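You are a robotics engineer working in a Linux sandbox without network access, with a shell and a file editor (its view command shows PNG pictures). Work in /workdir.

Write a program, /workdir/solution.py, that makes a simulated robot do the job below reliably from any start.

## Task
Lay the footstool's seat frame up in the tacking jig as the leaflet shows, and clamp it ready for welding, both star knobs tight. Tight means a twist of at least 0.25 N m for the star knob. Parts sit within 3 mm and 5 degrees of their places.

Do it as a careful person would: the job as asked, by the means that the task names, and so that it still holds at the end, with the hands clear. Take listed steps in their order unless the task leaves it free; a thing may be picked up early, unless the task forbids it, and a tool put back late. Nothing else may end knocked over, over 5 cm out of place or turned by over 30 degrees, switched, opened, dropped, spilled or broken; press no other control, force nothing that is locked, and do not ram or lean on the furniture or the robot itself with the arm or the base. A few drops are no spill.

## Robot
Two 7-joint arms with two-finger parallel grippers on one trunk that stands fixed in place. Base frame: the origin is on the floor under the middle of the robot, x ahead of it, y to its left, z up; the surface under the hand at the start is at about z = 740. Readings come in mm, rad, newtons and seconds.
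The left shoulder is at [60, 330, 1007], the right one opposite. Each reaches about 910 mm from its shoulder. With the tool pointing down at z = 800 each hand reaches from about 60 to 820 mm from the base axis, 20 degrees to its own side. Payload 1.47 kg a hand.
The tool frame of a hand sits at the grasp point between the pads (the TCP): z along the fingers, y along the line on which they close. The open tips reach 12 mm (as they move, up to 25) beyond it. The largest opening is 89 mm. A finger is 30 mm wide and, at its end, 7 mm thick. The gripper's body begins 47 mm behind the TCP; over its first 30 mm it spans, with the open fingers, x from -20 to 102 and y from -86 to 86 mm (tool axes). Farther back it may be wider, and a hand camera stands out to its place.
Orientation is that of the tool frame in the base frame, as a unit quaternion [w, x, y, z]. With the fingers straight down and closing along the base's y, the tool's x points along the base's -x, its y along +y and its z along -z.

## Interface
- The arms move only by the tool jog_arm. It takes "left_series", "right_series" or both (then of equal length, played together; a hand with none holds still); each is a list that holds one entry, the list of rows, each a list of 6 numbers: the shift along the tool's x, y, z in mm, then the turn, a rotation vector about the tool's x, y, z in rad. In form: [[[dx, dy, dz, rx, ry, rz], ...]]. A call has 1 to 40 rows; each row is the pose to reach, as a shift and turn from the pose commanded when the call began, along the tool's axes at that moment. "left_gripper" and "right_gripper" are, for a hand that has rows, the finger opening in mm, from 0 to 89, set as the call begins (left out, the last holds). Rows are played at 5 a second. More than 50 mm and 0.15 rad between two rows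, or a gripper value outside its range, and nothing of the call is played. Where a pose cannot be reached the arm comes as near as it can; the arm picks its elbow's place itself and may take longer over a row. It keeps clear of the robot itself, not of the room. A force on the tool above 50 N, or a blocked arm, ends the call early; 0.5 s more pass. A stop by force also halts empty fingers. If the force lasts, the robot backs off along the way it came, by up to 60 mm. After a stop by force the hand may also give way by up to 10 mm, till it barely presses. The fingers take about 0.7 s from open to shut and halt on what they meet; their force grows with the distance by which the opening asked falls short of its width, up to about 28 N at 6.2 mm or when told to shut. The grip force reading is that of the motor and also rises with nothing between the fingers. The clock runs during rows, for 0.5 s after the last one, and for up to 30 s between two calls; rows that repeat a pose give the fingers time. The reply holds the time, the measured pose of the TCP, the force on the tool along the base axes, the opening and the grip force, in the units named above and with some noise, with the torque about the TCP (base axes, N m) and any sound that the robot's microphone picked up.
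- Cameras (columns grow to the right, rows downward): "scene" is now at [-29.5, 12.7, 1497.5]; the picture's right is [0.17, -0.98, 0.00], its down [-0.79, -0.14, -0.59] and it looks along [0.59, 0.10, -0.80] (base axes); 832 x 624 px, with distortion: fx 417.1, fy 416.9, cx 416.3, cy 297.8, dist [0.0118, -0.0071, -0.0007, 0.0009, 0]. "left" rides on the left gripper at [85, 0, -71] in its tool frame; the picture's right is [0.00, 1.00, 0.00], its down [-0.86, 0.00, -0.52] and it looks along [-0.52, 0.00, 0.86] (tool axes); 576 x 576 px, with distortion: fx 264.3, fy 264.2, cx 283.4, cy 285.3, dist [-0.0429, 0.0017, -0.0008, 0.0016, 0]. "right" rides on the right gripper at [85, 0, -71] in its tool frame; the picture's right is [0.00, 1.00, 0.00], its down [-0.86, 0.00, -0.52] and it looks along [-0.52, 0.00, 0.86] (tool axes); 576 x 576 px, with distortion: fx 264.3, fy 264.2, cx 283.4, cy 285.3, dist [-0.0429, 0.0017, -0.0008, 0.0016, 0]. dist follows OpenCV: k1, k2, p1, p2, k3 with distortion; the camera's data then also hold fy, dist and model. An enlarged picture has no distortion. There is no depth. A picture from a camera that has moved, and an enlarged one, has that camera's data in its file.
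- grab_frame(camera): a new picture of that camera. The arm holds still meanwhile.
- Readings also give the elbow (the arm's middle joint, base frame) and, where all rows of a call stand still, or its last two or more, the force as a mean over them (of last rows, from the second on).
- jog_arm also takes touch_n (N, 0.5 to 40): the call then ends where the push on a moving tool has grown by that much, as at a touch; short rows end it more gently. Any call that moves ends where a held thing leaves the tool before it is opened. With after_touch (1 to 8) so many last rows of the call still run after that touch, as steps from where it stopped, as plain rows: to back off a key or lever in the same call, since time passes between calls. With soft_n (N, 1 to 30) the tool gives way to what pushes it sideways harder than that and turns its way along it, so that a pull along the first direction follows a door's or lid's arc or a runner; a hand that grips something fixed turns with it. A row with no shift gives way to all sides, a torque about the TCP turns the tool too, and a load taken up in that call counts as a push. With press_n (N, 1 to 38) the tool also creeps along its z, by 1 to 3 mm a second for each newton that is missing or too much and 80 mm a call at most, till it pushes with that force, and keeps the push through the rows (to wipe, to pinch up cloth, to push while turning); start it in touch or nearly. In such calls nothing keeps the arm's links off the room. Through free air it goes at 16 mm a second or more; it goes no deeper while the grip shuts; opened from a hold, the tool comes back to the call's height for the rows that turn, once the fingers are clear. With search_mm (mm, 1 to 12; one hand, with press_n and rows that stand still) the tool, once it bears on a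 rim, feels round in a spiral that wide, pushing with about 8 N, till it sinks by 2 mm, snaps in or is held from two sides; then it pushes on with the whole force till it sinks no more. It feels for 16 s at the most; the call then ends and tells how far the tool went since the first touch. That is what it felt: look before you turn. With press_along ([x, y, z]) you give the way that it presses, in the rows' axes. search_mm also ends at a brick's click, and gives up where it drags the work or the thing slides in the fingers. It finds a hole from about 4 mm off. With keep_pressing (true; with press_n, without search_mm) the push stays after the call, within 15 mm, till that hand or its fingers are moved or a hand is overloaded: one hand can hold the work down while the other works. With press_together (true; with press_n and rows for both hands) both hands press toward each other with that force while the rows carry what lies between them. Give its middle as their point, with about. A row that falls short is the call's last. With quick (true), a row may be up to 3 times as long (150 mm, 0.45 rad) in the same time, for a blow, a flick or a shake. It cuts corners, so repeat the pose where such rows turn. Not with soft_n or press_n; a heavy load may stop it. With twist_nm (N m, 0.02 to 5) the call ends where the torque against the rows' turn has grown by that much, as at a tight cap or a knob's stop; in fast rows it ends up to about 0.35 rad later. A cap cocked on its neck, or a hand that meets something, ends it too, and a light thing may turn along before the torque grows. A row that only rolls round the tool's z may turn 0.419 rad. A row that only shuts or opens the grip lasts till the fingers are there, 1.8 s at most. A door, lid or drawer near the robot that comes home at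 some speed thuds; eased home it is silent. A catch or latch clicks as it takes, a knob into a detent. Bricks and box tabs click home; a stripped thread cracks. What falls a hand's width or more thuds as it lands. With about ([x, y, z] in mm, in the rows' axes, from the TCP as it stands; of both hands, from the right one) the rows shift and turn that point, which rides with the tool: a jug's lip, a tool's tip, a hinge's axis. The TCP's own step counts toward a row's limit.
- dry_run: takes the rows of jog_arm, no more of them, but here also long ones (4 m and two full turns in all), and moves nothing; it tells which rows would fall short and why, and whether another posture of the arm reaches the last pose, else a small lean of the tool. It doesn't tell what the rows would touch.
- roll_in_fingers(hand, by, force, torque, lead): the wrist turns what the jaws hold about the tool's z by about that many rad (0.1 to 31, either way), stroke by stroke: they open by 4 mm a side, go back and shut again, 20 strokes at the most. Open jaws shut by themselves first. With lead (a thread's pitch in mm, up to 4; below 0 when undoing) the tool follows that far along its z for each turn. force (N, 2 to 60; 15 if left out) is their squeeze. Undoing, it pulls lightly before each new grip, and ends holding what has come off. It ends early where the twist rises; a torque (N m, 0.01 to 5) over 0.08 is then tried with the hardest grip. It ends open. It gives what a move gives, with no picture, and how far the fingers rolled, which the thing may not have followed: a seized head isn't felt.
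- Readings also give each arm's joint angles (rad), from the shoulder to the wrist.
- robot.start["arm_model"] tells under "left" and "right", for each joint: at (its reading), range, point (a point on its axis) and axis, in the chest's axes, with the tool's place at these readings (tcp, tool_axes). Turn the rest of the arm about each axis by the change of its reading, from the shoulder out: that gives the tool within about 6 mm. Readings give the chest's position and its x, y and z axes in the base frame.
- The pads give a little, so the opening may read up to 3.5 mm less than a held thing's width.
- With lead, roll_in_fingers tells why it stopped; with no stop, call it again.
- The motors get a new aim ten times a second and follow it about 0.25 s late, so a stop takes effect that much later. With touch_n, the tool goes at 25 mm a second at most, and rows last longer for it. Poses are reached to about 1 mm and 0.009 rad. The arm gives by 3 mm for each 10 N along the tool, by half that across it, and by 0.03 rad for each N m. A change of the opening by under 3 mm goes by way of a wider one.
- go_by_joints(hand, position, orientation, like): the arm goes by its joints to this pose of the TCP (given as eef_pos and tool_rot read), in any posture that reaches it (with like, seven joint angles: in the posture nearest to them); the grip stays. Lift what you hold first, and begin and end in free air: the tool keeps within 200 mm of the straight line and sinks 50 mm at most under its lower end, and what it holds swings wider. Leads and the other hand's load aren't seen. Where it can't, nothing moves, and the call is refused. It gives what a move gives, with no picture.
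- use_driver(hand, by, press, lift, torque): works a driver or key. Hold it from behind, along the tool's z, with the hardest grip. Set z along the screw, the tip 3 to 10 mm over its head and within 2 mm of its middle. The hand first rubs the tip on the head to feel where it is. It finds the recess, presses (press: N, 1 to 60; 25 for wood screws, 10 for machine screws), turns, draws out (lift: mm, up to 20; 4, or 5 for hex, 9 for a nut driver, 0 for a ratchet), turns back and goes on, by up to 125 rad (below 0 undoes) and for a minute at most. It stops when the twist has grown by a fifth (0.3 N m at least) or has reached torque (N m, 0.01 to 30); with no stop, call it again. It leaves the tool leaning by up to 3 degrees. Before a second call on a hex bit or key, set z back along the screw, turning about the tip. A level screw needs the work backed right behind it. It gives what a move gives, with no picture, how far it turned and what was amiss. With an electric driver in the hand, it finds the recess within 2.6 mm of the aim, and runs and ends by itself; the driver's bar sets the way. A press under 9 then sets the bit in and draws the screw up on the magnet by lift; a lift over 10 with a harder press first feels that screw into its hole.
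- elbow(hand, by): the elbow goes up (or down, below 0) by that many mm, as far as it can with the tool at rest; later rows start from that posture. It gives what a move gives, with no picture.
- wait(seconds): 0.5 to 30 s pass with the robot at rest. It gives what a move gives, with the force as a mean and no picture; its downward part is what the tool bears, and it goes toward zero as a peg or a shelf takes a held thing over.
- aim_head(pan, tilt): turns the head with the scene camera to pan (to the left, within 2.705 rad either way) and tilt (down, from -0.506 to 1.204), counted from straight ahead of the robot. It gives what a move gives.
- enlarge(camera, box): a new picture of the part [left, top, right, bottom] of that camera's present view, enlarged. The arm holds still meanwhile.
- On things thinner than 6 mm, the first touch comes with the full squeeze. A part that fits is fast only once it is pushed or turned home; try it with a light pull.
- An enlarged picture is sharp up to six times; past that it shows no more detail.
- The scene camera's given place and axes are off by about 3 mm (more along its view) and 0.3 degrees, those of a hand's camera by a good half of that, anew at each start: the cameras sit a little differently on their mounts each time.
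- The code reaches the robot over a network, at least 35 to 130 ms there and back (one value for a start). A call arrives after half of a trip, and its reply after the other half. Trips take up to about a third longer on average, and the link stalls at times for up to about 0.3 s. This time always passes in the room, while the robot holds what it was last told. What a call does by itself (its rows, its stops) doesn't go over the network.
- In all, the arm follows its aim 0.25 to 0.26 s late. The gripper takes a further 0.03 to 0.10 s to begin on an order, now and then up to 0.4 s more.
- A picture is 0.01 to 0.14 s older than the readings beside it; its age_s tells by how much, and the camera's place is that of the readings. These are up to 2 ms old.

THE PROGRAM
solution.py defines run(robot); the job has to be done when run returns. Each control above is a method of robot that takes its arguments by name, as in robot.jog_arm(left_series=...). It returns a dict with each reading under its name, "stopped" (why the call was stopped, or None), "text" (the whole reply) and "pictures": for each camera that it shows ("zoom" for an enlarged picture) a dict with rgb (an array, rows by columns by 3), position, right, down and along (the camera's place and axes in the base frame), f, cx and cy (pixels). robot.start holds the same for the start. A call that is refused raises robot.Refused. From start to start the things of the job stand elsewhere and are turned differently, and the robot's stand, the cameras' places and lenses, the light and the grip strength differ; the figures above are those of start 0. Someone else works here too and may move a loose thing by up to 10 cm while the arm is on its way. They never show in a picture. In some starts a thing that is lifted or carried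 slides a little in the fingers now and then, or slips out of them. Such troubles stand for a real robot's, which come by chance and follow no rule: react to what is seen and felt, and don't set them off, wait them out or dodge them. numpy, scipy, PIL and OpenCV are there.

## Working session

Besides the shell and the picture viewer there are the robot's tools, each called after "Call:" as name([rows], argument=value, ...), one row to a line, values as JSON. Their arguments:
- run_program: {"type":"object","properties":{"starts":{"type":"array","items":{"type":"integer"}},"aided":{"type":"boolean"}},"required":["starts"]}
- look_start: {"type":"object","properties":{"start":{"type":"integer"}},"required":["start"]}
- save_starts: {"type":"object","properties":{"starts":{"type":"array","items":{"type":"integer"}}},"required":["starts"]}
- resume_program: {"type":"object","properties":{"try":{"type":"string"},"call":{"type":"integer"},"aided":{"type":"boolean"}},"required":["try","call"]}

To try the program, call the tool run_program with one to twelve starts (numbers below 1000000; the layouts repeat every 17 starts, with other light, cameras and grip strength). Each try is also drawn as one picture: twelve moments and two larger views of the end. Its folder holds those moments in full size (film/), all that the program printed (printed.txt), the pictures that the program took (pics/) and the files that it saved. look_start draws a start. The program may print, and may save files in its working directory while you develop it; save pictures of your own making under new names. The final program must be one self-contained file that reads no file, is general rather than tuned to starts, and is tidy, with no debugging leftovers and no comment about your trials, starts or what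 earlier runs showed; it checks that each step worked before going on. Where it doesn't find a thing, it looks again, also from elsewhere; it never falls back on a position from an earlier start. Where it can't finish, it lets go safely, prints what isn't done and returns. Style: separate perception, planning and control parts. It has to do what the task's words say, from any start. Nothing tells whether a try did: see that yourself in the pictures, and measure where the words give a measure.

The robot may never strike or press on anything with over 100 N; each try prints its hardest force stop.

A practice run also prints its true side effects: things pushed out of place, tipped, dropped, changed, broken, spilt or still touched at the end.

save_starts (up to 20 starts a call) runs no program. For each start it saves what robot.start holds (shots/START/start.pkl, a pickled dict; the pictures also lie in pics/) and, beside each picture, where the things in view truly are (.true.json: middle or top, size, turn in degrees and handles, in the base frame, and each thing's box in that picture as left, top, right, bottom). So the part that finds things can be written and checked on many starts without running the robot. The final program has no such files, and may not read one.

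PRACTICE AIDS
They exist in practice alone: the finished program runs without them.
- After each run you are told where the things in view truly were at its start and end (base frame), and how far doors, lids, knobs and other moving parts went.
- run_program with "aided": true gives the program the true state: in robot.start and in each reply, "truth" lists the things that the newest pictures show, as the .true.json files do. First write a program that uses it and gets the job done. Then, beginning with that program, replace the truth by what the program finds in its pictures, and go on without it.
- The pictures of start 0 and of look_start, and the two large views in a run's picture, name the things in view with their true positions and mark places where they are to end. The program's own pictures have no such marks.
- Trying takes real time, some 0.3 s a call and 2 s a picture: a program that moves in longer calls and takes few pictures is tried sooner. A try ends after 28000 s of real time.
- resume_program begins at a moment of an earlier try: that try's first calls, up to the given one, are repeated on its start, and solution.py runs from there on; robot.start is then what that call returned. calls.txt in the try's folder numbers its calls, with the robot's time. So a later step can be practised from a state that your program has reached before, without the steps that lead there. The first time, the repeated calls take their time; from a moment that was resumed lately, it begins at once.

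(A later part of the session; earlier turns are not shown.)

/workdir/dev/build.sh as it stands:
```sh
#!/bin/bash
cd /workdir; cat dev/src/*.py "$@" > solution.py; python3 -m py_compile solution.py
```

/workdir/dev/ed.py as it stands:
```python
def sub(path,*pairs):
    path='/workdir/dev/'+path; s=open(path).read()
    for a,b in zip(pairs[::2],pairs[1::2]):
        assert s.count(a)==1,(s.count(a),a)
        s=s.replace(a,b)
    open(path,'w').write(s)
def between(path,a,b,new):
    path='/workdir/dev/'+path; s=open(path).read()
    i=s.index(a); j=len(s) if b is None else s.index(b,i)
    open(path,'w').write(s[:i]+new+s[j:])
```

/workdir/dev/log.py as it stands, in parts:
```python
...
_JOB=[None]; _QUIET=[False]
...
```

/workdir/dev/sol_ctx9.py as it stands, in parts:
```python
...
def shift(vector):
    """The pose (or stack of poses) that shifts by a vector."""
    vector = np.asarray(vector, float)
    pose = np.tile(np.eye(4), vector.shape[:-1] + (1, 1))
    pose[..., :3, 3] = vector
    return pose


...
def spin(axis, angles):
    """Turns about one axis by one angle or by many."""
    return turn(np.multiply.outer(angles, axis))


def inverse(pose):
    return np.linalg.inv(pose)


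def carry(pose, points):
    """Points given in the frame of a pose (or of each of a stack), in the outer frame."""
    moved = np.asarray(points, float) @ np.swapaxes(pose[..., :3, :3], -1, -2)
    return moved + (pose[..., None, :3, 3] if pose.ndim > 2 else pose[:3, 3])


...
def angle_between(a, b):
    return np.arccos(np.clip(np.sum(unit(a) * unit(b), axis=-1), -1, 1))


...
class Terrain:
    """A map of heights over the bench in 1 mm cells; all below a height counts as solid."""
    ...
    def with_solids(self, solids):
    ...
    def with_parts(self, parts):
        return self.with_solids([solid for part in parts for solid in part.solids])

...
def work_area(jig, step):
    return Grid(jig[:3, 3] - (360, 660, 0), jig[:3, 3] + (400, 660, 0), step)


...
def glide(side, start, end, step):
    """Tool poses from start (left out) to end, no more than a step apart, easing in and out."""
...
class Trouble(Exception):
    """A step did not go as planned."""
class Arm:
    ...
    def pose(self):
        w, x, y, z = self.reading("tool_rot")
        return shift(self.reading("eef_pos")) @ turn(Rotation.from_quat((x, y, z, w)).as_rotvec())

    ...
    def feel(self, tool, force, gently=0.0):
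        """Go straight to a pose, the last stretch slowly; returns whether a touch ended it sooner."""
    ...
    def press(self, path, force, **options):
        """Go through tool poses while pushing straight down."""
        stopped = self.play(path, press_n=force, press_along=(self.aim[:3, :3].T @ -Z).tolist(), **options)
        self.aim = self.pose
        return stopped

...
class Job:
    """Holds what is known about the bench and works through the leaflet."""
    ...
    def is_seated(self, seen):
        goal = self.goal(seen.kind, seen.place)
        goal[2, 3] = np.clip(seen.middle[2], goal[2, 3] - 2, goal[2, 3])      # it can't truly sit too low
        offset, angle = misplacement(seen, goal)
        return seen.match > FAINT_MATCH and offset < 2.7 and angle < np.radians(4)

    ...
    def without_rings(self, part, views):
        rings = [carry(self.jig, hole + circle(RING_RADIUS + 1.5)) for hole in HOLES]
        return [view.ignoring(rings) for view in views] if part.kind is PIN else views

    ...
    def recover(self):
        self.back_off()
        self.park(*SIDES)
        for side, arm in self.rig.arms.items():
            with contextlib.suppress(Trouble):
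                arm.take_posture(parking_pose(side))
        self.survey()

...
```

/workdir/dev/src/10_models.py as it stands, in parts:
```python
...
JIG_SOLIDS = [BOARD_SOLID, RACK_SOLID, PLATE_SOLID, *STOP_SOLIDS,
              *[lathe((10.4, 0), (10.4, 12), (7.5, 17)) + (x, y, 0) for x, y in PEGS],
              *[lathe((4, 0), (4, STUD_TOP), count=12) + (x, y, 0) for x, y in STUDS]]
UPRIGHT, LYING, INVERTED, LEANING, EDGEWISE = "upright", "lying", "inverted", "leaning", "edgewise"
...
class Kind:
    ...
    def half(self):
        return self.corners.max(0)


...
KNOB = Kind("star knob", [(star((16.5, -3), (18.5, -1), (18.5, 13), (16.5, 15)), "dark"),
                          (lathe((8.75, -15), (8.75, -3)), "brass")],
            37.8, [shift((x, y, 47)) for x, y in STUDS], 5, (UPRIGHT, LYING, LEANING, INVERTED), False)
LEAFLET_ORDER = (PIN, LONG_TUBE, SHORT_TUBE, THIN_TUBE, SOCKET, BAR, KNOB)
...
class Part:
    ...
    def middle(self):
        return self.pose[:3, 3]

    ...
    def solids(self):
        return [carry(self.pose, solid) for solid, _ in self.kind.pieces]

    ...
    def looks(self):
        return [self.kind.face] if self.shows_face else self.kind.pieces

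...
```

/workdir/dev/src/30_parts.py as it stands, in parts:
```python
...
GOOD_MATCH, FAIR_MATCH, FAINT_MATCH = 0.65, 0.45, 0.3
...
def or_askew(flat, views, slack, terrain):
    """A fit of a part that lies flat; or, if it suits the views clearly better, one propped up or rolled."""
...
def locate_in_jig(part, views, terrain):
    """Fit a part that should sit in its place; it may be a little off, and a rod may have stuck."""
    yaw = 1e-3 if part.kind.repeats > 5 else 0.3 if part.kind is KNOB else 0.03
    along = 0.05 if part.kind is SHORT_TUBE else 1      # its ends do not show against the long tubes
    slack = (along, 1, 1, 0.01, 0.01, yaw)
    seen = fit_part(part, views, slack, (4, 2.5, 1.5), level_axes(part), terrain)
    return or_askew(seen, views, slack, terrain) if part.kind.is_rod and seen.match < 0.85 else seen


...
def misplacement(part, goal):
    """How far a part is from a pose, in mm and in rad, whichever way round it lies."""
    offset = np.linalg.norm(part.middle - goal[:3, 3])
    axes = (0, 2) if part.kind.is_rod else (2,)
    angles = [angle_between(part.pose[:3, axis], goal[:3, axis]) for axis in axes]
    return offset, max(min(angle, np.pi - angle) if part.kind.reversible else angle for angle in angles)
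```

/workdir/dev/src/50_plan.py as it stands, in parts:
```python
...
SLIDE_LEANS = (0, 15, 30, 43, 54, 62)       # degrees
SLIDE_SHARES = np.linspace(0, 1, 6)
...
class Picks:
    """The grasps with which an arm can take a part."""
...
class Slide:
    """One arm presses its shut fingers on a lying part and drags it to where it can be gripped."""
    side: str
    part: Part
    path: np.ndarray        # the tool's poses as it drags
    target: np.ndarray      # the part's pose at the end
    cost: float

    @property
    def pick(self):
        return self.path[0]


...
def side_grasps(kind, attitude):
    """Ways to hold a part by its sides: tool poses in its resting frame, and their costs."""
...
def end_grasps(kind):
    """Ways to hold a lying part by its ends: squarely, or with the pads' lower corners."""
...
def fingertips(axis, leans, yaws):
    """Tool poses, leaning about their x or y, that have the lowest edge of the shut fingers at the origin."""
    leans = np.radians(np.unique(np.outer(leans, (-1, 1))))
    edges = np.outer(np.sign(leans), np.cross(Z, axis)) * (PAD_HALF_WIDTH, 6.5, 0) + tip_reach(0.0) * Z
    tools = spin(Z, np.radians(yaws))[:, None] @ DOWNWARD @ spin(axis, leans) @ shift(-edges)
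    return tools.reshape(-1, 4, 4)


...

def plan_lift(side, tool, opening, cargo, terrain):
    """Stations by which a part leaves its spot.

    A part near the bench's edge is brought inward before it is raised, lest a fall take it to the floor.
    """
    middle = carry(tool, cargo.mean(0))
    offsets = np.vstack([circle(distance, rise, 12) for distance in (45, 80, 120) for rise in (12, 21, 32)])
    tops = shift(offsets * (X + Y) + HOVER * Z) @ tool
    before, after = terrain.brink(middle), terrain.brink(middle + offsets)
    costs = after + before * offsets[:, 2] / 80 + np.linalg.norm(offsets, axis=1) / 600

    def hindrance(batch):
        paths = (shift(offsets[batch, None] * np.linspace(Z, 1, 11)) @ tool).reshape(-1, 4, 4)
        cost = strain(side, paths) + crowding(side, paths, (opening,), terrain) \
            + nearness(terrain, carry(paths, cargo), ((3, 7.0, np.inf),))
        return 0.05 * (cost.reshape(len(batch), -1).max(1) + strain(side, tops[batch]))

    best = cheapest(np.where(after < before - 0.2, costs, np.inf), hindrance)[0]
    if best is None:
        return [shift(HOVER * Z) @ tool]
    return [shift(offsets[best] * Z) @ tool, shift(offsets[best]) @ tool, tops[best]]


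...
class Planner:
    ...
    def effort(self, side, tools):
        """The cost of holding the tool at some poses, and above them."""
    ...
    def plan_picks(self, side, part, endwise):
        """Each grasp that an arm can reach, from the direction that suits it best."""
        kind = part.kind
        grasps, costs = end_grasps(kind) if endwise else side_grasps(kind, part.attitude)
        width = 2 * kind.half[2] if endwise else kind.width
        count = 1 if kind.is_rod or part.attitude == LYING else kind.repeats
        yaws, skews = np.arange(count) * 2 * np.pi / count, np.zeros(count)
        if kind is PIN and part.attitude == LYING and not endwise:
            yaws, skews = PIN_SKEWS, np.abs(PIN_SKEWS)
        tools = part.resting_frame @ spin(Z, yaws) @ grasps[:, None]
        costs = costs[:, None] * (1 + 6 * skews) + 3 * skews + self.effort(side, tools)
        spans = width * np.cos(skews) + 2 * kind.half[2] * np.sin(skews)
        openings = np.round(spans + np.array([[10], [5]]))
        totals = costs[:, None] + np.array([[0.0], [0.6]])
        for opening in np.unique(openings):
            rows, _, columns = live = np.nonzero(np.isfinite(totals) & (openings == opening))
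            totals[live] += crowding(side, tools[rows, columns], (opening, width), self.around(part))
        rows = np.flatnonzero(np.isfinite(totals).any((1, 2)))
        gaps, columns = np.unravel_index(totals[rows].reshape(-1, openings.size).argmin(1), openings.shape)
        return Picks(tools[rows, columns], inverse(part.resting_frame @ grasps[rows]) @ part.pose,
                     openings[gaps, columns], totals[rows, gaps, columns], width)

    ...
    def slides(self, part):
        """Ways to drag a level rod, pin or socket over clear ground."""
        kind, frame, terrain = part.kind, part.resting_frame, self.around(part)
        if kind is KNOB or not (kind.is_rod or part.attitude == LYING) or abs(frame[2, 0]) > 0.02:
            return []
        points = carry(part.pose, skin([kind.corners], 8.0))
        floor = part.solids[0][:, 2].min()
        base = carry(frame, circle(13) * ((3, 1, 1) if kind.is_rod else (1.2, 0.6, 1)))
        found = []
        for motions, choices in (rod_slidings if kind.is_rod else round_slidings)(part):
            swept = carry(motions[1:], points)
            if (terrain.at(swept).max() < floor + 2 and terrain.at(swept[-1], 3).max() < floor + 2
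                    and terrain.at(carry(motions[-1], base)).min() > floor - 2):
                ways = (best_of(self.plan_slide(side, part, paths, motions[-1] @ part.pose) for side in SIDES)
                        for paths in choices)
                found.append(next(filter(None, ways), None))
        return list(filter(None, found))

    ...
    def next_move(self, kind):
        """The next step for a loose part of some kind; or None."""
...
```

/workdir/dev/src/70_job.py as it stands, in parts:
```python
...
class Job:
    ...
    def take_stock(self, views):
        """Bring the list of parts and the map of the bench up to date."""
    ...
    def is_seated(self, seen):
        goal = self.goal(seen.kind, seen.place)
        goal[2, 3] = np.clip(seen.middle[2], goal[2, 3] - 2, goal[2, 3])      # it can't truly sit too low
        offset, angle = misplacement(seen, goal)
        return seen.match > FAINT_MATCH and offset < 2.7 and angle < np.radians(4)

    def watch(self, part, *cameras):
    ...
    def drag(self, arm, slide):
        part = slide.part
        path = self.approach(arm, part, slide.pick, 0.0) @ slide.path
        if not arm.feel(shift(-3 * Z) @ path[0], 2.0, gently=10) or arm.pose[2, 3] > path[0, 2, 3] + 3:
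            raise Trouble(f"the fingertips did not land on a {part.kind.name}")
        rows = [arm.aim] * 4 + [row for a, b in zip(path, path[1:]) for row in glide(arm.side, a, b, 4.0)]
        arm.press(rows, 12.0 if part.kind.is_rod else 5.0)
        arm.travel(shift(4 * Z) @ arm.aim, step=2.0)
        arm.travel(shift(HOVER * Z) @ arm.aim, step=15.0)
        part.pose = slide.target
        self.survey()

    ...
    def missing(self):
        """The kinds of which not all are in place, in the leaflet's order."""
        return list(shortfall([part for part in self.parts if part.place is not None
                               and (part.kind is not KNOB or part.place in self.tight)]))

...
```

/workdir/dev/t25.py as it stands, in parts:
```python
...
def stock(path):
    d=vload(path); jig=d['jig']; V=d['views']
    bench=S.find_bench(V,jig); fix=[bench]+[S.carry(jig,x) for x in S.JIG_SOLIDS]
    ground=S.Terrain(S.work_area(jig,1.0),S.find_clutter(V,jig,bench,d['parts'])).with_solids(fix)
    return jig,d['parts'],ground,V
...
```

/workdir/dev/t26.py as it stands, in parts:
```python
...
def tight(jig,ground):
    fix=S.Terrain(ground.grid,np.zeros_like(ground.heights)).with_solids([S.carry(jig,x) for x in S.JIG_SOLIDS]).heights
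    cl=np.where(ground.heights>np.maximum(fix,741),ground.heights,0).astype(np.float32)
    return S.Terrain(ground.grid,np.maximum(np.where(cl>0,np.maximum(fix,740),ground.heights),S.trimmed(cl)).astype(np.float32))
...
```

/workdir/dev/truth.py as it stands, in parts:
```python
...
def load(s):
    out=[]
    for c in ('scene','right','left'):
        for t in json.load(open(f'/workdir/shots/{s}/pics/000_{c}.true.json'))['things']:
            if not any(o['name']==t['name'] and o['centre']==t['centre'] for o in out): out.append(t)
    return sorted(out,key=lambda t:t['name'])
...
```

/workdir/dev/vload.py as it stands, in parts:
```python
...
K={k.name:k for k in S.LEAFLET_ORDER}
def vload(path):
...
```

```bash
cd /workdir/dev && cat t24.py | head -30; cat > t41.py <<'E'
# replay all recorded seat checks
from vload import *
import glob,collections
from multiprocessing import Pool
def one(f):
    d=vload(f); k=K[d['kind']]; jig=d['jig']; part=S.Part(k,d['guess'])
    if not k.is_rod: return None
    grid=S.work_area(jig,1.0)
    others=[p for p in d['parts'] if np.linalg.norm(p.middle-part.middle)>1]
    T=S.Terrain(grid,np.full(grid.shape,740,np.float32)).with_solids([S.carry(jig,x) for x in S.JIG_SOLIDS]).with_parts(others)
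    rec=[]
    o=S.or_askew
    def spy(flat,*a):
        bm=S.best_match
        def b(ps):
            ps=list(ps); rec.append([p.match for p in ps]); return bm(ps)
        S.best_match=b; r=o(flat,*a); S.best_match=bm; return r
    S.or_askew=spy
    r=S.locate_in_jig(part,d['views'],T); S.or_askew=o
    off,ang=S.misplacement(r,part.pose)
    return f[14:],k.name,r.match,off,np.degrees(ang),rec,(r.middle-part.middle).round(1)
if __name__=='__main__':
    F=sorted(sum([glob.glob(f'/workdir/runs/{g}/v*seat.pkl') for g in sys.argv[1:]],[]))
    R=[r for r in Pool(2).map(one,F,8) if r]
    for n in K:
        m=[r[2] for r in R if r[1]==n]
        if m: print(n,len(m),np.percentile(m,[0,2,10,50]).round(2),'margin',np.sort([r[5][-1][0]-r[5][-1][1] for r in R if r[1]==n and r[5]])[:6].round(2))
    for r in R:
        if r[3]>2.2 or r[4]>3 or r[2]<.5: print(r[0],r[1],f'{r[2]:.2f} {r[3]:.1f}mm {r[4]:.1f}deg',r[6],[np.round(x,2).tolist() for x in r[5]])
E
ls ../runs | cut -c1-3 | uniq | tr '\n' ' '; time python3 t41.py '02*' '01[5-9]*'
```

```text
from vload import *
import glob,time
np.set_printoptions(precision=1,suppress=True)
n=0;t0=time.time();ms={}
for f in sorted(glob.glob(sys.argv[1])):
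    d=vload(f); jig=d['jig']; V=d['views']; k=K[d['kind']]
    g=S.work_area(jig,1.0)
    guess=S.Part(k,d['guess'])
    ter=S.Terrain(g,np.zeros(g.shape,np.float32)).with_solids([S.carry(jig,x) for x in S.JIG_SOLIDS]).with_parts([p for p in d['parts'] if p.place is not None])
    r=S.locate_in_hand(guess,d['tool'],V,ter); n+=1
    dd=(r.middle-guess.middle)@d['tool'][:3,:3]; ms.setdefault(k.name,[]).append(r.match)
    if np.abs(dd).max()>1.5 or r.match<0.5: print(f[14:],k.name,round(r.match,2),dd,np.degrees(S.rotation_vector(r.pose@S.inverse(guess.pose))@d['tool'][:3,:3]),'old',(d['fit'][:3,3]-guess.middle)@d['tool'][:3,:3])
print(n,round(time.time()-t0),{k:(round(min(v),2),round(float(np.median(v)),2)) for k,v in ms.items()})
002 003 004 005 006 007 008 009 010 011 012 013 014 015 017 018 019 020 021 022 023 long tube 107 [0.35 0.39 0.53 0.65] margin [-0.69 -0.16 -0.08 -0.06 -0.04 -0.03]
short tube 105 [0.36 0.4  0.45 0.57] margin [-0.06 -0.03  0.01  0.01  0.02  0.04]
thin tube 156 [0.68 0.79 0.84 0.91] margin [-0.07  0.04  0.04  0.04  0.04  0.04]
clamp bar 101 [0.9  0.95 0.97 0.99] margin []
017_start35/v177_seat.pkl long tube 0.60 4.4mm 2.3deg [-0.6  1.8  4. ] [[0.5799999833106995, 0.49000000953674316, 0.6600000262260437, 0.15000000596046448], [0.55, 0.6]]
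017_start37/v159_seat.pkl long tube 0.45 2.3mm 4.5deg [-1.6  1.6 -0.4] [[0.5, 0.5099999904632568, -0.019999999552965164, 0.3100000023841858], [-0.25, 0.45]]
017_start37/v209_seat.pkl long tube 0.35 1.6mm 1.1deg [ 0.3 -0.9  1.3] [[0.25999999046325684, 0.25, 0.33000001311302185, 0.07000000029802322], [0.35, 0.27]]
017_start37/v247_seat.pkl short tube 0.43 0.8mm 0.1deg [-0.  -0.5 -0.6] [[0.4300000071525574, 0.4000000059604645, 0.10999999940395355, 0.3700000047683716], [0.43, 0.37]]
017_start44/v187_seat.pkl short tube 0.45 0.9mm 0.3deg [-0.   0.5 -0.7] [[0.44999998807907104, 0.09000000357627869, 0.1899999976158142, 0.27000001072883606], [0.45, 0.39]]
020_start42/v249_seat.pkl long tube 0.46 1.0mm 0.2deg [-0.7 -0.6  0.3] [[0.44999998807907104, 0.46000000834465027, 0.4099999964237213, 0.10000000149011612], [0.46, 0.4]]
020_start54/v157_seat.pkl long tube 0.61 4.5mm 2.1deg [ 1.2 -0.4 -4.3] [[0.6700000166893005, 0.6499999761581421, 0.4000000059604645, 0.23000000417232513], [0.45, 0.61]]
020_start54/v237_seat.pkl short tube 0.41 1.4mm 0.1deg [-0.   0.4 -1.3] [[0.4099999964237213, 0.41999998688697815, -0.029999999329447746, 0.36000001430511475], [0.41, 0.36]]
020_start55/v150_seat.pkl long tube 0.74 2.3mm 0.3deg [ 0.4 -1.1 -2. ] [[0.7400000095367432, 0.4699999988079071, 0.7400000095367432, 0.3100000023841858], [0.74, 0.68]]
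020_start57/v225_seat.pkl short tube 0.47 0.9mm 0.1deg [-0.  -0.5 -0.8] [[0.4699999988079071, 0.36000001430511475, 0.1599999964237213, 0.4300000071525574], [0.47, 0.41]]
020_start61/v221_seat.pkl short tube 0.49 0.9mm 0.1deg [-0.   0.4 -0.8] [[0.49000000953674316, 0.4300000071525574, 0.1599999964237213, 0.3700000047683716], [0.49, 0.43]]
020_start61/v242_seat.pkl short tube 0.45 1.0mm 0.3deg [ 0.  -0.3 -0.9] [[0.46000000834465027, 0.12999999523162842, 0.18000000715255737, 0.3400000035762787], [0.45, 0.4]]
021_start66/v161_seat.pkl long tube 0.46 0.5mm 10.8deg [-0.1  0.1 -0.4] [[0.46000000834465027, 0.5199999809265137, 0.41999998688697815, 0.10999999940395355], [0.44, 0.46]]
021_start66/v196_seat.pkl short tube 0.42 0.8mm 0.2deg [-0.  -0.1 -0.8] [[0.4000000059604645, 0.3499999940395355, 0.3400000035762787, 0.25999999046325684], [0.42, 0.34]]
021_start67/v181_seat.pkl long tube 0.39 1.4mm 0.3deg [ 0.1  1.3 -0.5] [[0.44999998807907104, 0.2800000011920929, 0.05000000074505806, 0.3100000023841858], [0.38, 0.39]]
021_start69/v253_seat.pkl short tube 0.49 0.9mm 0.2deg [-0.  -0.1 -0.9] [[0.5099999904632568, 0.5199999809265137, 0.07000000029802322, 0.38999998569488525], [0.49, 0.46]]
021_start73/v212_seat.pkl short tube 0.36 0.9mm 0.4deg [ 0.   0.1 -0.9] [[0.3799999952316284, 0.11999999731779099, 0.33000001311302185, 0.20000000298023224], [0.36, 0.32]]
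021_start79/v237_seat.pkl short tube 0.43 0.4mm 0.4deg [ 0.  -0.4 -0. ] [[0.4300000071525574, 0.05999999865889549, 0.4099999964237213, 0.27000001072883606], [0.43, 0.37]]
022_start100/v146_seat.pkl long tube 0.48 0.7mm 0.1deg [ 0.3  0.6 -0.2] [[0.47999998927116394, 0.07999999821186066, 0.15000000596046448, 0.25999999046325684], [0.48, 0.42]]
022_start87/v245_seat.pkl long tube 0.50 0.8mm 0.4deg [-0.5  0.5 -0.3] [[0.5400000214576721, 0.07000000029802322, 0.5, 0.18000000715255737], [0.5, 0.48]]
022_start91/v178_seat.pkl long tube 0.60 4.1mm 2.3deg [0.5 0.9 3.9] [[0.6100000143051147, 0.6100000143051147, 0.6600000262260437, 0.27000001072883606], [0.56, 0.6]]
022_start93/v221_seat.pkl short tube 0.50 1.0mm 0.2deg [ 0.   0.7 -0.7] [[0.5, 0.23999999463558197, 0.20999999344348907, 0.3799999952316284], [0.5, 0.44]]
022_start95/v197_seat.pkl short tube 0.48 1.0mm 0.2deg [-0.  -0.4 -0.9] [[0.4699999988079071, 0.15000000596046448, 0.15000000596046448, 0.3400000035762787], [0.48, 0.41]]
022_start95/v222_seat.pkl short tube 0.50 0.2mm 0.2deg [-0.   0.2 -0.1] [[0.5, 0.5199999809265137, 0.12999999523162842, 0.3700000047683716], [0.5, 0.46]]
023_start102/v153_seat.pkl long tube 0.42 0.3mm 0.1deg [-0.1 -0.3 -0.1] [[0.4099999964237213, 0.03999999910593033, 0.009999999776482582, 0.23000000417232513], [0.42, 0.35]]
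023_start102/v229_seat.pkl short tube 0.43 0.1mm 0.2deg [-0.   0.  -0.1] [[0.4300000071525574, 0.3199999928474426, 0.3199999928474426, 0.3100000023841858], [0.43, 0.37]]
023_start102/v252_seat.pkl short tube 0.55 2.2mm 4.2deg [-0.   0.6 -2.2] [[0.6100000143051147, 0.5199999809265137, 0.12999999523162842, 0.4099999964237213], [0.52, 0.55]]
023_start105/v178_seat.pkl long tube 0.71 2.2mm 0.6deg [-0.9  0.4 -2. ] [[0.5400000214576721, 0.5, 0.6800000071525574, 0.3100000023841858], [0.71, 0.62]]
023_start106/v199_seat.pkl short tube 0.45 0.5mm 0.1deg [ 0.  -0.1 -0.5] [[0.44999998807907104, 0.44999998807907104, 0.4699999988079071, 0.3700000047683716], [0.45, 0.41]]
023_start107/v223_seat.pkl short tube 0.56 2.8mm 4.2deg [-0.   0.  -2.8] [[0.6200000047683716, 0.5, 0.09000000357627869, 0.41999998688697815], [0.5, 0.56]]
023_start107/v244_seat.pkl short tube 0.43 0.2mm 0.2deg [-0.  -0.1  0.2] [[0.4300000071525574, -0.07000000029802322, 0.3799999952316284, 0.23000000417232513], [0.43, 0.37]]
023_start113/v225_seat.pkl short tube 0.40 0.3mm 0.4deg [-0.   0.  -0.3] [[0.4099999964237213, 0.019999999552965164, 0.36000001430511475, 0.25], [0.4, 0.35]]
023_start113/v252_seat.pkl thin tube 0.68 4.4mm 0.3deg [-1.3 -4.2 -0.4] [[0.7300000190734863, 0.36000001430511475, 0.7400000095367432, 0.6000000238418579], [0.6, 0.68]]
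023_start116/v186_seat.pkl long tube 0.65 3.1mm 1.5deg [ 0.6 -0.6 -2.9] [[0.6700000166893005, 0.6700000166893005, 0.6399999856948853, 0.3199999928474426], [0.65, 0.61]]
023_start116/v248_seat.pkl short tube 0.49 1.1mm 0.6deg [-0.  -0.7 -0.9] [[0.47999998927116394, 0.27000001072883606, 0.3799999952316284, 0.27000001072883606], [0.49, 0.42]]
023_start117/v233_seat.pkl short tube 0.49 0.6mm 0.2deg [-0.  -0.4 -0.5] [[0.49000000953674316, 0.49000000953674316, 0.1599999964237213, 0.38999998569488525], [0.49, 0.43]]
023_start117/v254_seat.pkl short tube 0.38 0.6mm 0.3deg [-0.  -0.6 -0. ] [[0.36000001430511475, 0.1899999976158142, 0.23999999463558197, 0.25], [0.38, 0.3]]
023_start118/v179_seat.pkl long tube 0.37 0.6mm 0.2deg [-0.4  0.3  0. ] [[0.4000000059604645, 0.2800000011920929, 0.3499999940395355, 0.30000001192092896], [0.37, 0.34]]
real	0m21.704s
user	0m40.582s
sys	0m1.803s
```

```bash
cd /workdir/dev && python3 - <<'E'
from ed import *
sub('src/30_parts.py',
'''    return or_askew(seen, views, slack, terrain) if part.kind.is_rod and seen.match < 0.85 else seen
''','''    stuck = or_askew(seen, views, slack, terrain) if part.kind.is_rod and seen.match < 0.85 else seen
    return stuck if stuck.match > GOOD_MATCH else seen
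''')
E
cd .. && bash dev/build.sh && cd dev && cat > t42.py <<'E'
# stats of seat matches in surveys
from vload import *
import glob,collections
from multiprocessing import Pool
def one(f):
    d=vload(f); jig=d['jig']; job=S.Job(None); job.jig=jig
    grid=S.work_area(jig,1.0); out=[]
    T=S.Terrain(grid,np.full(grid.shape,740,np.float32)).with_solids([S.carry(jig,x) for x in S.JIG_SOLIDS])
    for p in d['parts']:
        if p.place is None or p.kind is S.KNOB: continue
        r=S.locate_in_jig(p,job.without_rings(p,d['views']),T.with_parts([o for o in d['parts'] if o is not p]))
        off,ang=S.misplacement(r,p.pose)
        out.append((f[14:],p.kind.name,p.place,r.match,off,np.degrees(ang),job.is_seated(r),(r.middle-p.middle).round(1)))
    return out
if __name__=='__main__':
    F=sorted(sum([glob.glob(f'/workdir/runs/{g}/v*stock.pkl') for g in sys.argv[1:]],[]))
    R=sum(Pool(2).map(one,F,4),[])
    for n in K:
        m=[r[3] for r in R if r[1]==n and r[6]]
        if m: print(n,len(m),np.percentile(m,[0,1,2,10,50]).round(2))
    for r in R:
        if not r[6] or r[1] in('thin tube','clamp bar') and r[3]<.75: print(r[0],r[1],r[2],f'{r[3]:.2f} {r[4]:.1f}mm {r[5]:.1f}deg',r[6],r[7])
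E
time python3 t42.py '02*'; cat ../runs/02[123]*/log.txt | awk '/MOVE/{k=$4" "$5} /seat m/{print k, substr($4,2)}' | sort -k1,2 -k3n | awk '{k=$1" "$2; n[k]++; if(n[k]<=8) s[k]=s[k]" "$3} END{for(k in s) print k,n[k],s[k]}'
```

```text
stop pin 602 [0.93 0.98 0.99 1.   1.  ]
long tube 278 [0.62 0.64 0.65 0.68 0.74]
short tube 251 [0.33 0.35 0.36 0.4  0.47]
thin tube 324 [0.87 0.89 0.92 0.95 0.99]
leg socket 402 [0.32 0.33 0.34 0.39 0.47]
clamp bar 159 [0.89 0.92 0.95 0.97 0.98]
020_start59/v271_stock.pkl stop pin 3 -0.37 0.6mm 0.0deg False [0.4 0.1 0.5]
020_start65/v204_stock.pkl stop pin 0 -0.10 0.5mm 0.0deg False [0.5 0.2 0. ]
020_start65/v293_stock.pkl stop pin 2 0.10 1.7mm 0.2deg False [1.6 0.5 0.4]
023_start113/v417_stock.pkl thin tube 1 0.85 2.9mm 45.0deg False [-1.2 -1.3  2.3]
023_start113/v509_stock.pkl thin tube 1 0.90 2.8mm 44.8deg False [-0.8 -0.7  2.6]
023_start113/v537_stock.pkl thin tube 1 0.88 2.9mm 44.8deg False [-0.6 -0.7  2.8]
023_start113/v565_stock.pkl thin tube 1 0.92 2.4mm 44.8deg False [-0.3 -0.7  2.2]
023_start113/v593_stock.pkl thin tube 1 0.89 2.7mm 44.9deg False [-0.7 -0.5  2.6]
023_start113/v621_stock.pkl thin tube 1 0.86 3.1mm 44.8deg False [-0.6 -0.6  2.9]
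023_start113/v649_stock.pkl thin tube 1 0.91 2.5mm 44.7deg False [-0.5 -0.7  2.3]
023_start113/v677_stock.pkl thin tube 1 0.89 3.1mm 44.9deg False [-0.8 -0.6  2.9]
stop pin 144  0.79 0.87 0.88 0.91 0.93 0.95 0.98 0.98
thin tube 105  0.60 0.77 0.79 0.80 0.82 0.82 0.83 0.83
short tube 71  0.38 0.39 0.41 0.42 0.43 0.43 0.43 0.45
leg socket 140  0.49 0.50 0.50 0.51 0.51 0.51 0.52 0.52
clamp bar 69  0.92 0.95 0.95 0.96 0.96 0.97 0.97 0.97
star knob 66  0.50 0.54 0.55 0.56 0.63 0.63 0.64 0.64
long tube 72  0.36 0.38 0.42 0.44 0.48 0.50 0.51 0.53
real	1m40.993s
user	3m17.188s
sys	0m2.604s
```

```bash
cd /workdir/dev && python3 - <<'E'
from ed import *
sub('src/70_job.py',
'''        return seen.match > FAINT_MATCH and offset < 2.7 and angle < np.radians(4)
''','''        least = FAINT_MATCH if seen.looks[0][1] == "dark" else GOOD_MATCH       # the plate is dark too
        return seen.match > least and offset < 2.7 and angle < np.radians(4)
''',
'''        if not arm.feel(shift(-3 * Z) @ path[0], 2.0, gently=10) or arm.pose[2, 3] > path[0, 2, 3] + 3:
            raise Trouble(f"the fingertips did not land on a {part.kind.name}")
        rows = [arm.aim] * 4 + [row for a, b in zip(path, path[1:]) for row in glide(arm.side, a, b, 4.0)]
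        arm.press(rows, 12.0 if part.kind.is_rod else 5.0)
''','''        if part.attitude == EDGEWISE:
            if arm.feel(path[0], 3.0) or arm.feel(path[-1], 5.0, np.inf):
                raise Trouble(f"a {part.kind.name} could not be tipped over")
        elif arm.feel(shift(-3 * Z) @ path[0], 2.0, gently=10) and arm.pose[2, 3] < path[0, 2, 3] + 3:
            rows = [row for a, b in zip(path, path[1:]) for row in glide(arm.side, a, b, 4.0)]
            arm.press([arm.aim] * 4 + rows, 12.0 if part.kind.is_rod else 5.0)
        else:
            raise Trouble(f"the fingertips did not land on a {part.kind.name}")
''')
sub('src/50_plan.py',
'''    """One arm presses its shut fingers on a lying part and drags it to where it can be gripped."""''',
'''    """One arm's shut fingers drag a lying part, or tip it over, so that it can be gripped."""''',
'''def plan_lift(side''','''def tippings(part):
    """A bar on its narrow side falls flat as the fingertips push its upper edge over, rising with it."""
    _, half_height, half_width = part.kind.half
    tools = spin(X, np.radians([[0], [20], [40]])) @ shift(-6.5 * Y) @ fingertips(Y, SLIDE_LEANS, (0, 180))
    tools = shift(np.outer((0, -30, 30), X))[:, None] @ tools.reshape(-1, 4, 4)
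    stroke = shift(np.outer(SLIDE_SHARES, (0, 20, 9)) + (0, -half_width - 5, half_height - 6.5))
    for frame in part.resting_frame @ spin(Z, np.array([0, np.pi])):
        edge = frame @ shift((0, half_width, -half_height))
        motions = edge @ spin(X, -SLIDE_SHARES * np.pi / 2) @ inverse(edge)
        yield motions, [frame @ stroke @ tools.reshape(-1, 1, 4, 4)]


def plan_lift(side''',
'''        for motions, choices in (rod_slidings if kind.is_rod else round_slidings)(part):
''','''        slidings = tippings if part.attitude == EDGEWISE else rod_slidings if kind.is_rod else round_slidings
        for motions, choices in slidings(part):
''',
'''        """Ways to drag a level rod, pin or socket over clear ground."""''',
'''        """Ways to drag or tip a level rod, pin or socket over clear ground."""''',
'''        kind = part.kind
        grasps, costs = end_grasps(kind) if endwise else side_grasps(kind, part.attitude)
''','''        kind, frame = part.kind, part.resting_frame
        grasps, costs = end_grasps(kind) if endwise else side_grasps(kind, part.attitude)
''',
'''        tools = part.resting_frame @ spin(Z, yaws) @ grasps[:, None]
        costs = costs[:, None] * (1 + 6 * skews) + 3 * skews + self.effort(side, tools)
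        spans = width * np.cos(skews) + 2 * kind.half[2] * np.sin(skews)
''','''        tools = frame @ spin(Z, yaws) @ grasps[:, None]
        costs = costs[:, None] * (1 + 6 * skews) + 3 * skews + self.effort(side, tools)
        costs += np.inf if part.attitude == EDGEWISE else 0     # a finger would end up under it
        span = np.ptp(part.solids[0] @ frame[:3, 1]) if kind.is_rod else width
        spans = span * np.cos(skews) + 2 * kind.half[2] * np.sin(skews)
''',
'''        return Picks(tools[rows, columns], inverse(part.resting_frame @ grasps[rows]) @ part.pose,
''','''        gripped = frame if kind.is_rod else part.pose       # the jaws square up a tube that is rolled
        return Picks(tools[rows, columns], inverse(frame @ grasps[rows]) @ gripped,
''')
E
cd .. && bash dev/build.sh && python3 dev/lint.py; cd dev; cat t32.py; cat > t43.py <<'E'
# next moves after a replayed stock-taking: t43.py run NNN
from vload import *
import glob,time
job=S.Job(None)
for f in sorted(glob.glob(f'/workdir/runs/{sys.argv[1]}/*stock.pkl')):
    d=vload(f); job.jig=d['jig']; job.parts=d['parts']; show=f[-13:-10]==sys.argv[2]
    if show and len(sys.argv)>3: job.suspect=[p for p in job.parts if p.kind is K[sys.argv[3]] and p.place is None][0]
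    if show or not job.grounds: job.take_stock(d['views'])
    if show: break
job.tight={p.place for p in job.parts if p.kind is S.KNOB and p.place is not None}
lean=lambda t:int(round(np.degrees(S.angle_between(t[:3,2],-S.Z))))
while job.missing():
    t=time.time(); m=job.next_move(); p=m.part
    print(type(m).__name__,p.kind.name,p.attitude,p.middle.round(),'>',m.target[:3,3].round(),getattr(m,'place',None),m.side,round(m.cost,1),lean(m.pick),getattr(m,'opening',None),hasattr(m,'held') and lean(m.release),f'{time.time()-t:.0f}s')
    p.pose=m.target; p.place=getattr(m,'place',None)
    if p.kind is S.KNOB and p.place is not None: job.tight.add(p.place)
E
python3 t43.py 023_start113 417;  python3 t43.py 023_start112 592 'star knob'
```

```text
2371 lines; triple blank: 0
from t31 import *
from t26 import lean
import time
def play(jig,parts,G,kind,n=10):
    for it in range(n):
        if all(p.place is not None for p in parts if p.kind is kind): print('done'); return
        t0=time.time()
        for nm,g in zip(('full','tight'),G):
            m=S.Planner(jig,g,parts).next_move(kind)
            if m: break
        if not m: print('FAIL'); return
        print(nm,type(m).__name__,m.part.kind.name,m.part.middle,'>',m.target[:3,3],getattr(m,'place',None),m.side,round(m.cost,1),lean(m.pick),f'{time.time()-t0:.0f}s')
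        m.part.pose=m.target; m.part.place=getattr(m,'place',None)
if __name__=='__main__':
  for f in ('020_start65/v345','017_start42/v276','017_start48/v285'):
    jig,parts,G,lf,V=stock2(f'/workdir/runs/{f}_stock.pkl'); play(jig,parts,G,S.PIN)
Move thin tube upright [639. -11. 776.] > [640. -10. 774.] 1 right 0.2 0 30.0 0 0s
Move clamp bar upright [ 793. -315.  754.] > [640. -88. 792.] 0 right 1.7 5 30.0 10 0s
Slide clamp bar edgewise [698. 262. 760.] > [709. 251. 756.] None left 1.7 0 None False 0s
Move clamp bar upright [709. 251. 756.] > [640.  68. 792.] 1 left 0.7 0 30.0 0 0s
Move star knob upright [ 603. -451.  755.] > [640. -88. 813.] 0 right 0.6 0 48.0 0 0s
Move star knob lying [562. 445. 759.] > [550. 210. 768.] None left 5.1 3 48.0 7 4s
Move star knob lying [550. 210. 768.] > [470. -10. 765.] None right 2.1 45 48.0 45 6s
Move star knob upright [470. -10. 765.] > [640.  68. 813.] 1 left 0.3 0 48.0 0 0s
Move star knob lying [ 679. -303.  766.] > [600. 210. 765.] None right 1.4 26 48.0 30 4s
Move star knob upright [600. 210. 765.] > [690.  68. 813.] 1 left 0.5 0 48.0 0 0s
```

```bash
cd /workdir; ls dev/*.py | tr '\n' ' ' | sed 's/dev\///g' | cut -c1-900; cat dev/build.sh; sed -n '386,392p' runs/023_start113/calls.txt; sed -n '558,564p' runs/023_start112/calls.txt
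```

```text
ba.py ba2.py ba3.py base.py carve.py collect.py dbg.py ed.py exp.py kin0.py lint.py load.py log.py mc.py mcv.py mont.py sol_ctx9.py t1.py t10.py t11.py t12.py t13.py t14.py t15.py t16.py t17.py t18.py t19.py t2.py t20.py t21.py t22.py t23.py t24.py t25.py t26.py t3.py t30.py t31.py t32.py t33.py t34.py t35.py t36.py t37.py t38.py t39.py t4.py t40.py t41.py t42.py t43.py t5.py t6.py t7.py t8.py t9.py truth.py vis.py vload.py 
#!/bin/bash
cd /workdir; cat dev/src/*.py "$@" > solution.py; python3 -m py_compile solution.py
386 739.7 s jog_arm
387 741.5 s jog_arm
388 744.5 s jog_arm
389 750.2 s jog_arm
390 752.6 s go_by_joints
391 753.8 s go_by_joints
392 753.8 s enlarge
558 1323.2 s jog_arm
559 1324.4 s jog_arm
560 1326.3 s jog_arm
561 1326.4 s enlarge
562 1326.5 s enlarge
563 1328.4 s jog_arm
564 1335.0 s jog_arm
```

```bash
cd /workdir && cat > dev/mkresume.py <<'E'
# mkresume.py stock.pkl [extra code] : writes dev/resume.py, which restores the job's state (dev only)
import pickle,base64,sys,glob
d=pickle.load(open(sys.argv[1],'rb')); d.pop('views')
st=pickle.load(open(sorted(glob.glob('/workdir/shots/*/start.pkl'))[0],'rb'))
d['arm_model']=st['arm_model']; d['chest']=st['chest position']
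open('/workdir/dev/resume.py','w').write('''
import base64
_D=pickle.loads(base64.b64decode(%r))
class _Robot:
    def __init__(s,r):
        s._r=r; s.start=dict(r.start); s.start.setdefault('arm_model',_D['arm_model']); s.start.setdefault('chest position',_D['chest'])
        s.start['pictures']={n:r.grab_frame(camera=n)['pictures'][n] for n in ('scene','left','right')}
    def __getattr__(s,n): return getattr(s._r,n)
def _set_up(j):
    K={k.name:k for k in LEAFLET_ORDER}; _JOB[0]=j
    for n,c in _D['cams'].items(): j.rig.cameras[n].__dict__.update(c)
    j.jig=_D['jig']; j.parts=[Part(K[n],p,1.0,pl) for n,p,pl in _D['parts']]
    j.tight={p.place for p in j.parts if p.kind is KNOB and p.place is not None}
    g=work_area(j.jig,1.0); j.grounds=[Terrain(g,np.full(g.shape,740,np.float32)).with_solids([carry(j.jig,x) for x in JIG_SOLIDS])]*2
    %s
    j.recover()
Job.set_up=_set_up
_run2=run
def run(robot): _run2(_Robot(robot))
'''%(base64.b64encode(pickle.dumps(d)).decode(), sys.argv[2] if len(sys.argv)>2 else 'pass'))
E
python3 dev/mkresume.py runs/023_start113/v417_stock.pkl && bash dev/build.sh dev/log.py dev/resume.py && echo ok
```

```text
ok
```

Call:
resume_program(try="023_start113", call=388)

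```text
start 113: the program ran to its end; ended at 4759 s after 1572 calls; force stops 0; side effects: none; picture: runs/024_start113/film.png
truly, at the start (base frame, mm): blue stop pin middle [433.0, 426.0, 762.0], turned -57.0 degrees; blue stop pin middle [501.0, 99.0, 772.0], turned -112.0 degrees; blue stop pin middle [412.0, 221.0, 762.0], turned 41.0 degrees; blue stop pin middle [420.0, 175.0, 762.0], turned -179.0 degrees; long tube middle [605.0, 195.0, 760.0], turned 0.0 degrees; short tube middle [521.0, 248.0, 760.0], turned 0.0 degrees; red clamp bar middle [718.0, 363.0, 756.0], turned 68.0 degrees; long tube middle [605.0, -215.0, 760.0], turned 0.0 degrees; short tube middle [689.0, 248.0, 760.0], turned 0.0 degrees; red clamp bar middle [792.0, -315.0, 754.0], turned 169.0 degrees; thin tube middle [668.0, -404.0, 757.0], turned 91.0 degrees; thin tube middle [689.0, -268.0, 757.0], turned 0.0 degrees; thin tube middle [442.0, 41.0, 757.0], turned 68.0 degrees; round leg socket middle [802.0, -415.0, 761.0], turned 112.0 degrees; round leg socket middle [711.0, -404.0, 771.0], turned -33.0 degrees; round leg socket middle [515.0, -309.0, 771.0], turned 18.0 degrees
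truly, at the end (base frame, mm): blue stop pin middle [738.0, 100.0, 780.0], turned 63.0 degrees; blue stop pin middle [738.0, -120.0, 780.0], turned -53.0 degrees; blue stop pin middle [542.0, 100.0, 780.0], turned 41.0 degrees; blue stop pin middle [542.0, -119.0, 780.0], turned -179.0 degrees; long tube middle [721.0, -9.0, 776.0], turned 90.0 degrees; short tube middle [639.0, -139.0, 776.0], turned -180.0 degrees; red clamp bar middle [641.0, 68.0, 792.0], turned 0.0 degrees; long tube middle [559.0, -10.0, 776.0], turned 90.0 degrees; short tube middle [641.0, 120.0, 776.0], turned 0.0 degrees; red clamp bar middle [641.0, -88.0, 792.0], turned -180.0 degrees; thin tube middle [640.0, -10.0, 773.0], turned 0.0 degrees; thin tube middle [640.0, -54.0, 773.0], turned 0.0 degrees; thin tube middle [640.0, 35.0, 773.0], turned 180.0 degrees; round leg socket middle [584.0, 98.0, 787.0], turned 141.0 degrees; round leg socket middle [583.0, -117.0, 787.0], turned -48.0 degrees; round leg socket middle [697.0, -116.0, 787.0], turned -42.0 degrees
Looking again, as a clamp bar could not be tipped over.
Looking again, as a clamp bar could not be tipped over.
Looking again, as the right arm was stopped: out of reach.
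The frame is laid up and clamped.
```

```bash
cd /workdir && cut -c1-170 runs/024_start113/log.txt | head -90; tail -3 runs/024_start113/log.txt; wc -l runs/024_start113/calls.txt
```

```text
[29 809] STOCK 19 placed 14 jig [640.08, -9.73, 766.18] real 834
[29 809]    new clamp bar [697.9, 262.1, 760.0] yaw 45.0 z axis [0.71, -0.7, -0.0] m 1.0 None
[29 809]    new thin tube [638.6, -11.0, 776.6] yaw -0.0 z axis [-0.0, -0.71, 0.71] m 0.84 None
[29 809] MOVE thin tube upright [639.0, -11.0, 777.0] > 1 left c0.2 lean 0/0 open 30.0
[31 824]   loose m0.85 d [-0.6, 0.0, -0.0] deg [-0.0, 0.0, 0.0]
[35 830]   grip 14.7 27.6 F [0.7, 2.1, 1.8]
[40 834]   hand m0.96 d [1.4, -0.2, 2.6] deg [-0.0, -0.4, 0.1]
[44 843]   feel True err [-0.3, -0.2, 1.7] 4N
[48 846]   seat m0.95 d [-0.4, 0.0, -0.3] deg [-0.2, -0.2, -0.7]
[48 846] MOVE clamp bar upright [793.0, -315.0, 754.0] > 0 right c1.7 lean 5/10 open 30.0
[51 859]   loose m0.97 d [-0.4, 0.1, -0.0] deg [-0.0, -0.0, -0.1]
[55 865]   grip 19.9 28.0 F [0.1, -0.3, 0.2]
[60 870]   hand m1.00 d [0.0, 0.1, -0.2] deg [0.0, 0.2, 0.0]
[65 881]   feel False err [0.1, -0.1, 1.5] 4N
[69 884]   seat m0.98 d [0.3, 0.1, 0.1] deg [0.6, -0.0, 0.3]
[69 884] SLIDE clamp bar [698.0, 262.0, 760.0] > [709.0, 251.0, 756.0] [45.0, 45.0] left 0
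[72 896]   loose m0.99 d [-0.5, -0.0, -0.0] deg [-0.0, -0.0, -0.0]
[75 904]   feel False err [0.3, -1.0, 1.0] 5N
[104 966] STOCK 19 placed 16 jig [640.08, -9.73, 766.18] real 1024
[104 966]    new clamp bar [700.0, 259.5, 760.0] yaw 46.0 z axis [0.71, -0.7, -0.0] m 0.98 None
[104 966] SLIDE clamp bar [700.0, 259.0, 760.0] > [711.0, 248.0, 756.0] [46.0, 46.0] left 0
[106 979]   loose m0.98 d [-0.6, 0.1, -0.0] deg [-0.0, -0.0, -0.1]
[109 987]   feel False err [0.3, 0.3, -0.8] 5N
[138 1050] STOCK 19 placed 16 jig [640.08, -9.73, 766.18] real 1111
[138 1050]    new clamp bar [704.7, 255.3, 759.9] yaw 46.0 z axis [0.72, -0.7, 0.0] m 0.98 None
[138 1050] SLIDE clamp bar [705.0, 255.0, 760.0] > [716.0, 244.0, 756.0] [46.0, 46.0] left 0
[140 1063]   loose m1.00 d [-0.7, -0.0, -0.0] deg [-0.0, -0.0, -0.1]
[145 1073]   feel False err [0.7, 0.3, 0.0] 5N
[174 1135] STOCK 19 placed 16 jig [640.08, -9.73, 766.18] real 1196
[174 1135]    new clamp bar [708.6, 251.4, 760.0] yaw 46.0 z axis [0.71, -0.7, 0.0] m 0.97 None
[174 1135] SLIDE clamp bar [709.0, 251.0, 760.0] > [720.0, 240.0, 756.0] [46.0, 46.0] left 0
[176 1149]   loose m1.00 d [-0.8, -0.1, -0.0] deg [-0.0, -0.0, -0.2]
[179 1157]   feel False err [-1.0, 0.7, 0.8] 5N
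[208 1219] STOCK 19 placed 16 jig [640.08, -9.73, 766.18] real 1282
[208 1219]    new clamp bar [709.2, 250.8, 760.0] yaw 45.0 z axis [0.71, -0.7, 0.0] m 0.97 None
[208 1219] SLIDE clamp bar [709.0, 251.0, 760.0] > [721.0, 240.0, 756.0] [45.0, 45.0] left 0
[210 1233]   loose m1.00 d [-0.5, 0.2, -0.0] deg [-0.0, -0.0, -0.1]
[212 1240]   feel False err [-0.6, 0.5, -0.5] 5N
[241 1302] STOCK 19 placed 16 jig [640.08, -9.73, 766.18] real 1366
[241 1302]    new clamp bar [711.6, 248.3, 760.0] yaw 45.0 z axis [0.71, -0.7, 0.0] m 0.99 None
[241 1302] SLIDE clamp bar [712.0, 248.0, 760.0] > [723.0, 237.0, 756.0] [45.0, 45.0] left 0
[243 1316]   loose m1.00 d [-0.4, -0.0, -0.0] deg [-0.0, -0.0, -0.0]
[246 1324]   feel False err [-0.3, 1.8, 0.2] 5N
[275 1386] STOCK 19 placed 16 jig [640.08, -9.73, 766.18] real 1449
[275 1386]    new clamp bar [713.7, 246.4, 760.0] yaw 46.0 z axis [0.72, -0.7, 0.0] m 0.98 None
[275 1386] SLIDE clamp bar [714.0, 246.0, 760.0] > [725.0, 235.0, 756.0] [46.0, 46.0] left 0
[277 1399]   loose m0.99 d [-0.5, 0.2, -0.0] deg [-0.0, -0.0, -0.1]
[280 1407]   feel False err [0.5, 0.6, 1.6] 5N
[309 1469] STOCK 19 placed 16 jig [640.08, -9.73, 766.18] real 1540
[309 1469]    new clamp bar [714.0, 246.4, 760.0] yaw 46.0 z axis [0.72, -0.7, 0.0] m 0.98 None
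[309 1469] SLIDE clamp bar [714.0, 246.0, 760.0] > [725.0, 235.0, 756.0] [46.0, 46.0] left 0
[311 1483]   loose m0.99 d [-0.5, 0.2, -0.0] deg [-0.0, -0.0, -0.0]
[313 1490]   feel False err [0.9, 0.3, 0.4] 5N
[342 1551] STOCK 19 placed 16 jig [640.08, -9.73, 766.18] real 1642
[342 1551]    new clamp bar [715.4, 244.4, 760.0] yaw 46.0 z axis [0.72, -0.7, 0.0] m 0.98 None
[342 1551] SLIDE clamp bar [715.0, 244.0, 760.0] > [727.0, 233.0, 756.0] [46.0, 46.0] left 0
[344 1565]   loose m1.00 d [-0.2, -0.1, -0.0] deg [-0.0, -0.0, -0.0]
[347 1573]   feel False err [-0.3, -1.6, -0.0] 5N
[376 1635] STOCK 19 placed 16 jig [640.08, -9.73, 766.18] real 1740
[376 1635]    new clamp bar [721.8, 238.5, 760.0] yaw 46.0 z axis [0.72, -0.69, 0.0] m 0.99 None
[376 1635] SLIDE clamp bar [722.0, 239.0, 760.0] > [710.0, 250.0, 756.0] [46.0, 46.0] left 0
[378 1650]   loose m0.74 d [-0.6, -0.3, -0.0] deg [0.0, 0.0, 0.0]
[382 1659]   feel False err [0.2, -1.0, 1.4] 5N
[411 1721] STOCK 19 placed 16 jig [640.08, -9.73, 766.18] real 1835
[411 1721]    new clamp bar [719.3, 240.5, 760.0] yaw 43.0 z axis [0.68, -0.73, 0.0] m 0.99 None
[411 1721] SLIDE clamp bar [719.0, 241.0, 760.0] > [708.0, 252.0, 756.0] [43.0, 43.0] left 0
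[413 1735]   loose m0.80 d [-0.8, 0.1, -0.0] deg [0.0, 0.0, 0.1]
[418 1745]   feel False err [-0.6, 0.2, 0.5] 5N
[447 1807] STOCK 19 placed 16 jig [640.08, -9.73, 766.18] real 1930
[447 1807]    new clamp bar [715.3, 245.1, 760.0] yaw 39.0 z axis [0.63, -0.78, -0.0] m 0.98 None
[447 1807] SLIDE clamp bar [715.0, 245.0, 760.0] > [725.0, 233.0, 756.0] [39.0, 39.0] left 0
[449 1820]   loose m0.99 d [-0.6, 0.0, -0.0] deg [-0.0, -0.0, -0.0]
[452 1828]   feel False err [0.8, 1.7, 1.2] 5N
[481 1891] STOCK 19 placed 16 jig [640.08, -9.73, 766.18] real 2026
[481 1891]    new clamp bar [715.9, 244.1, 760.0] yaw 39.0 z axis [0.63, -0.77, -0.0] m 0.99 None
[481 1891] SLIDE clamp bar [716.0, 244.0, 760.0] > [726.0, 232.0, 756.0] [39.0, 39.0] left 0
[483 1904]   loose m0.99 d [-0.6, -0.1, -0.0] deg [-0.0, -0.0, 0.0]
[488 1913]   feel True err [-4.1, 5.6, -2.6] 5N
[488 1913] TROUBLE a clamp bar could not be tipped over [0.0, 88.4]
[518 1978] STOCK 19 placed 16 jig [640.08, -9.73, 766.18] real 2122
[518 1978]    new clamp bar [717.7, 241.5, 759.9] yaw 40.0 z axis [0.64, -0.76, 0.0] m 0.99 None
[518 1978] SLIDE clamp bar [718.0, 242.0, 760.0] > [728.0, 229.0, 756.0] [40.0, 40.0] left 0
[520 1993]   loose m0.99 d [-0.5, 0.2, -0.0] deg [-0.0, -0.0, -0.0]
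[522 2000]   feel False err [0.5, -0.1, -0.3] 5N
[551 2059] STOCK 19 placed 16 jig [640.08, -9.73, 766.18] real 2210
[551 2059]    new clamp bar [720.4, 238.3, 760.0] yaw 44.0 z axis [0.69, -0.72, -0.0] m 0.98 None
[551 2059] SLIDE clamp bar [720.0, 238.0, 760.0] > [731.0, 227.0, 756.0] [44.0, 44.0] left 0
[553 2073]   loose m1.00 d [-0.5, 0.0, -0.0] deg [-0.0, -0.0, 0.0]
[557 2082]   feel False err [-0.6, 0.3, -1.4] 5N
[586 2141] STOCK 19 placed 16 jig [640.08, -9.73, 766.18] real 2304
[1543 4703] STOCK 19 placed 19 jig [640.08, -9.73, 766.18] real 5246
[1569 4759] STOCK 19 placed 19 jig [640.08, -9.73, 766.18] real 5313
[1569 4759] END real 5313 cpu 419 rss 285
1960 runs/024_start113/calls.txt
```

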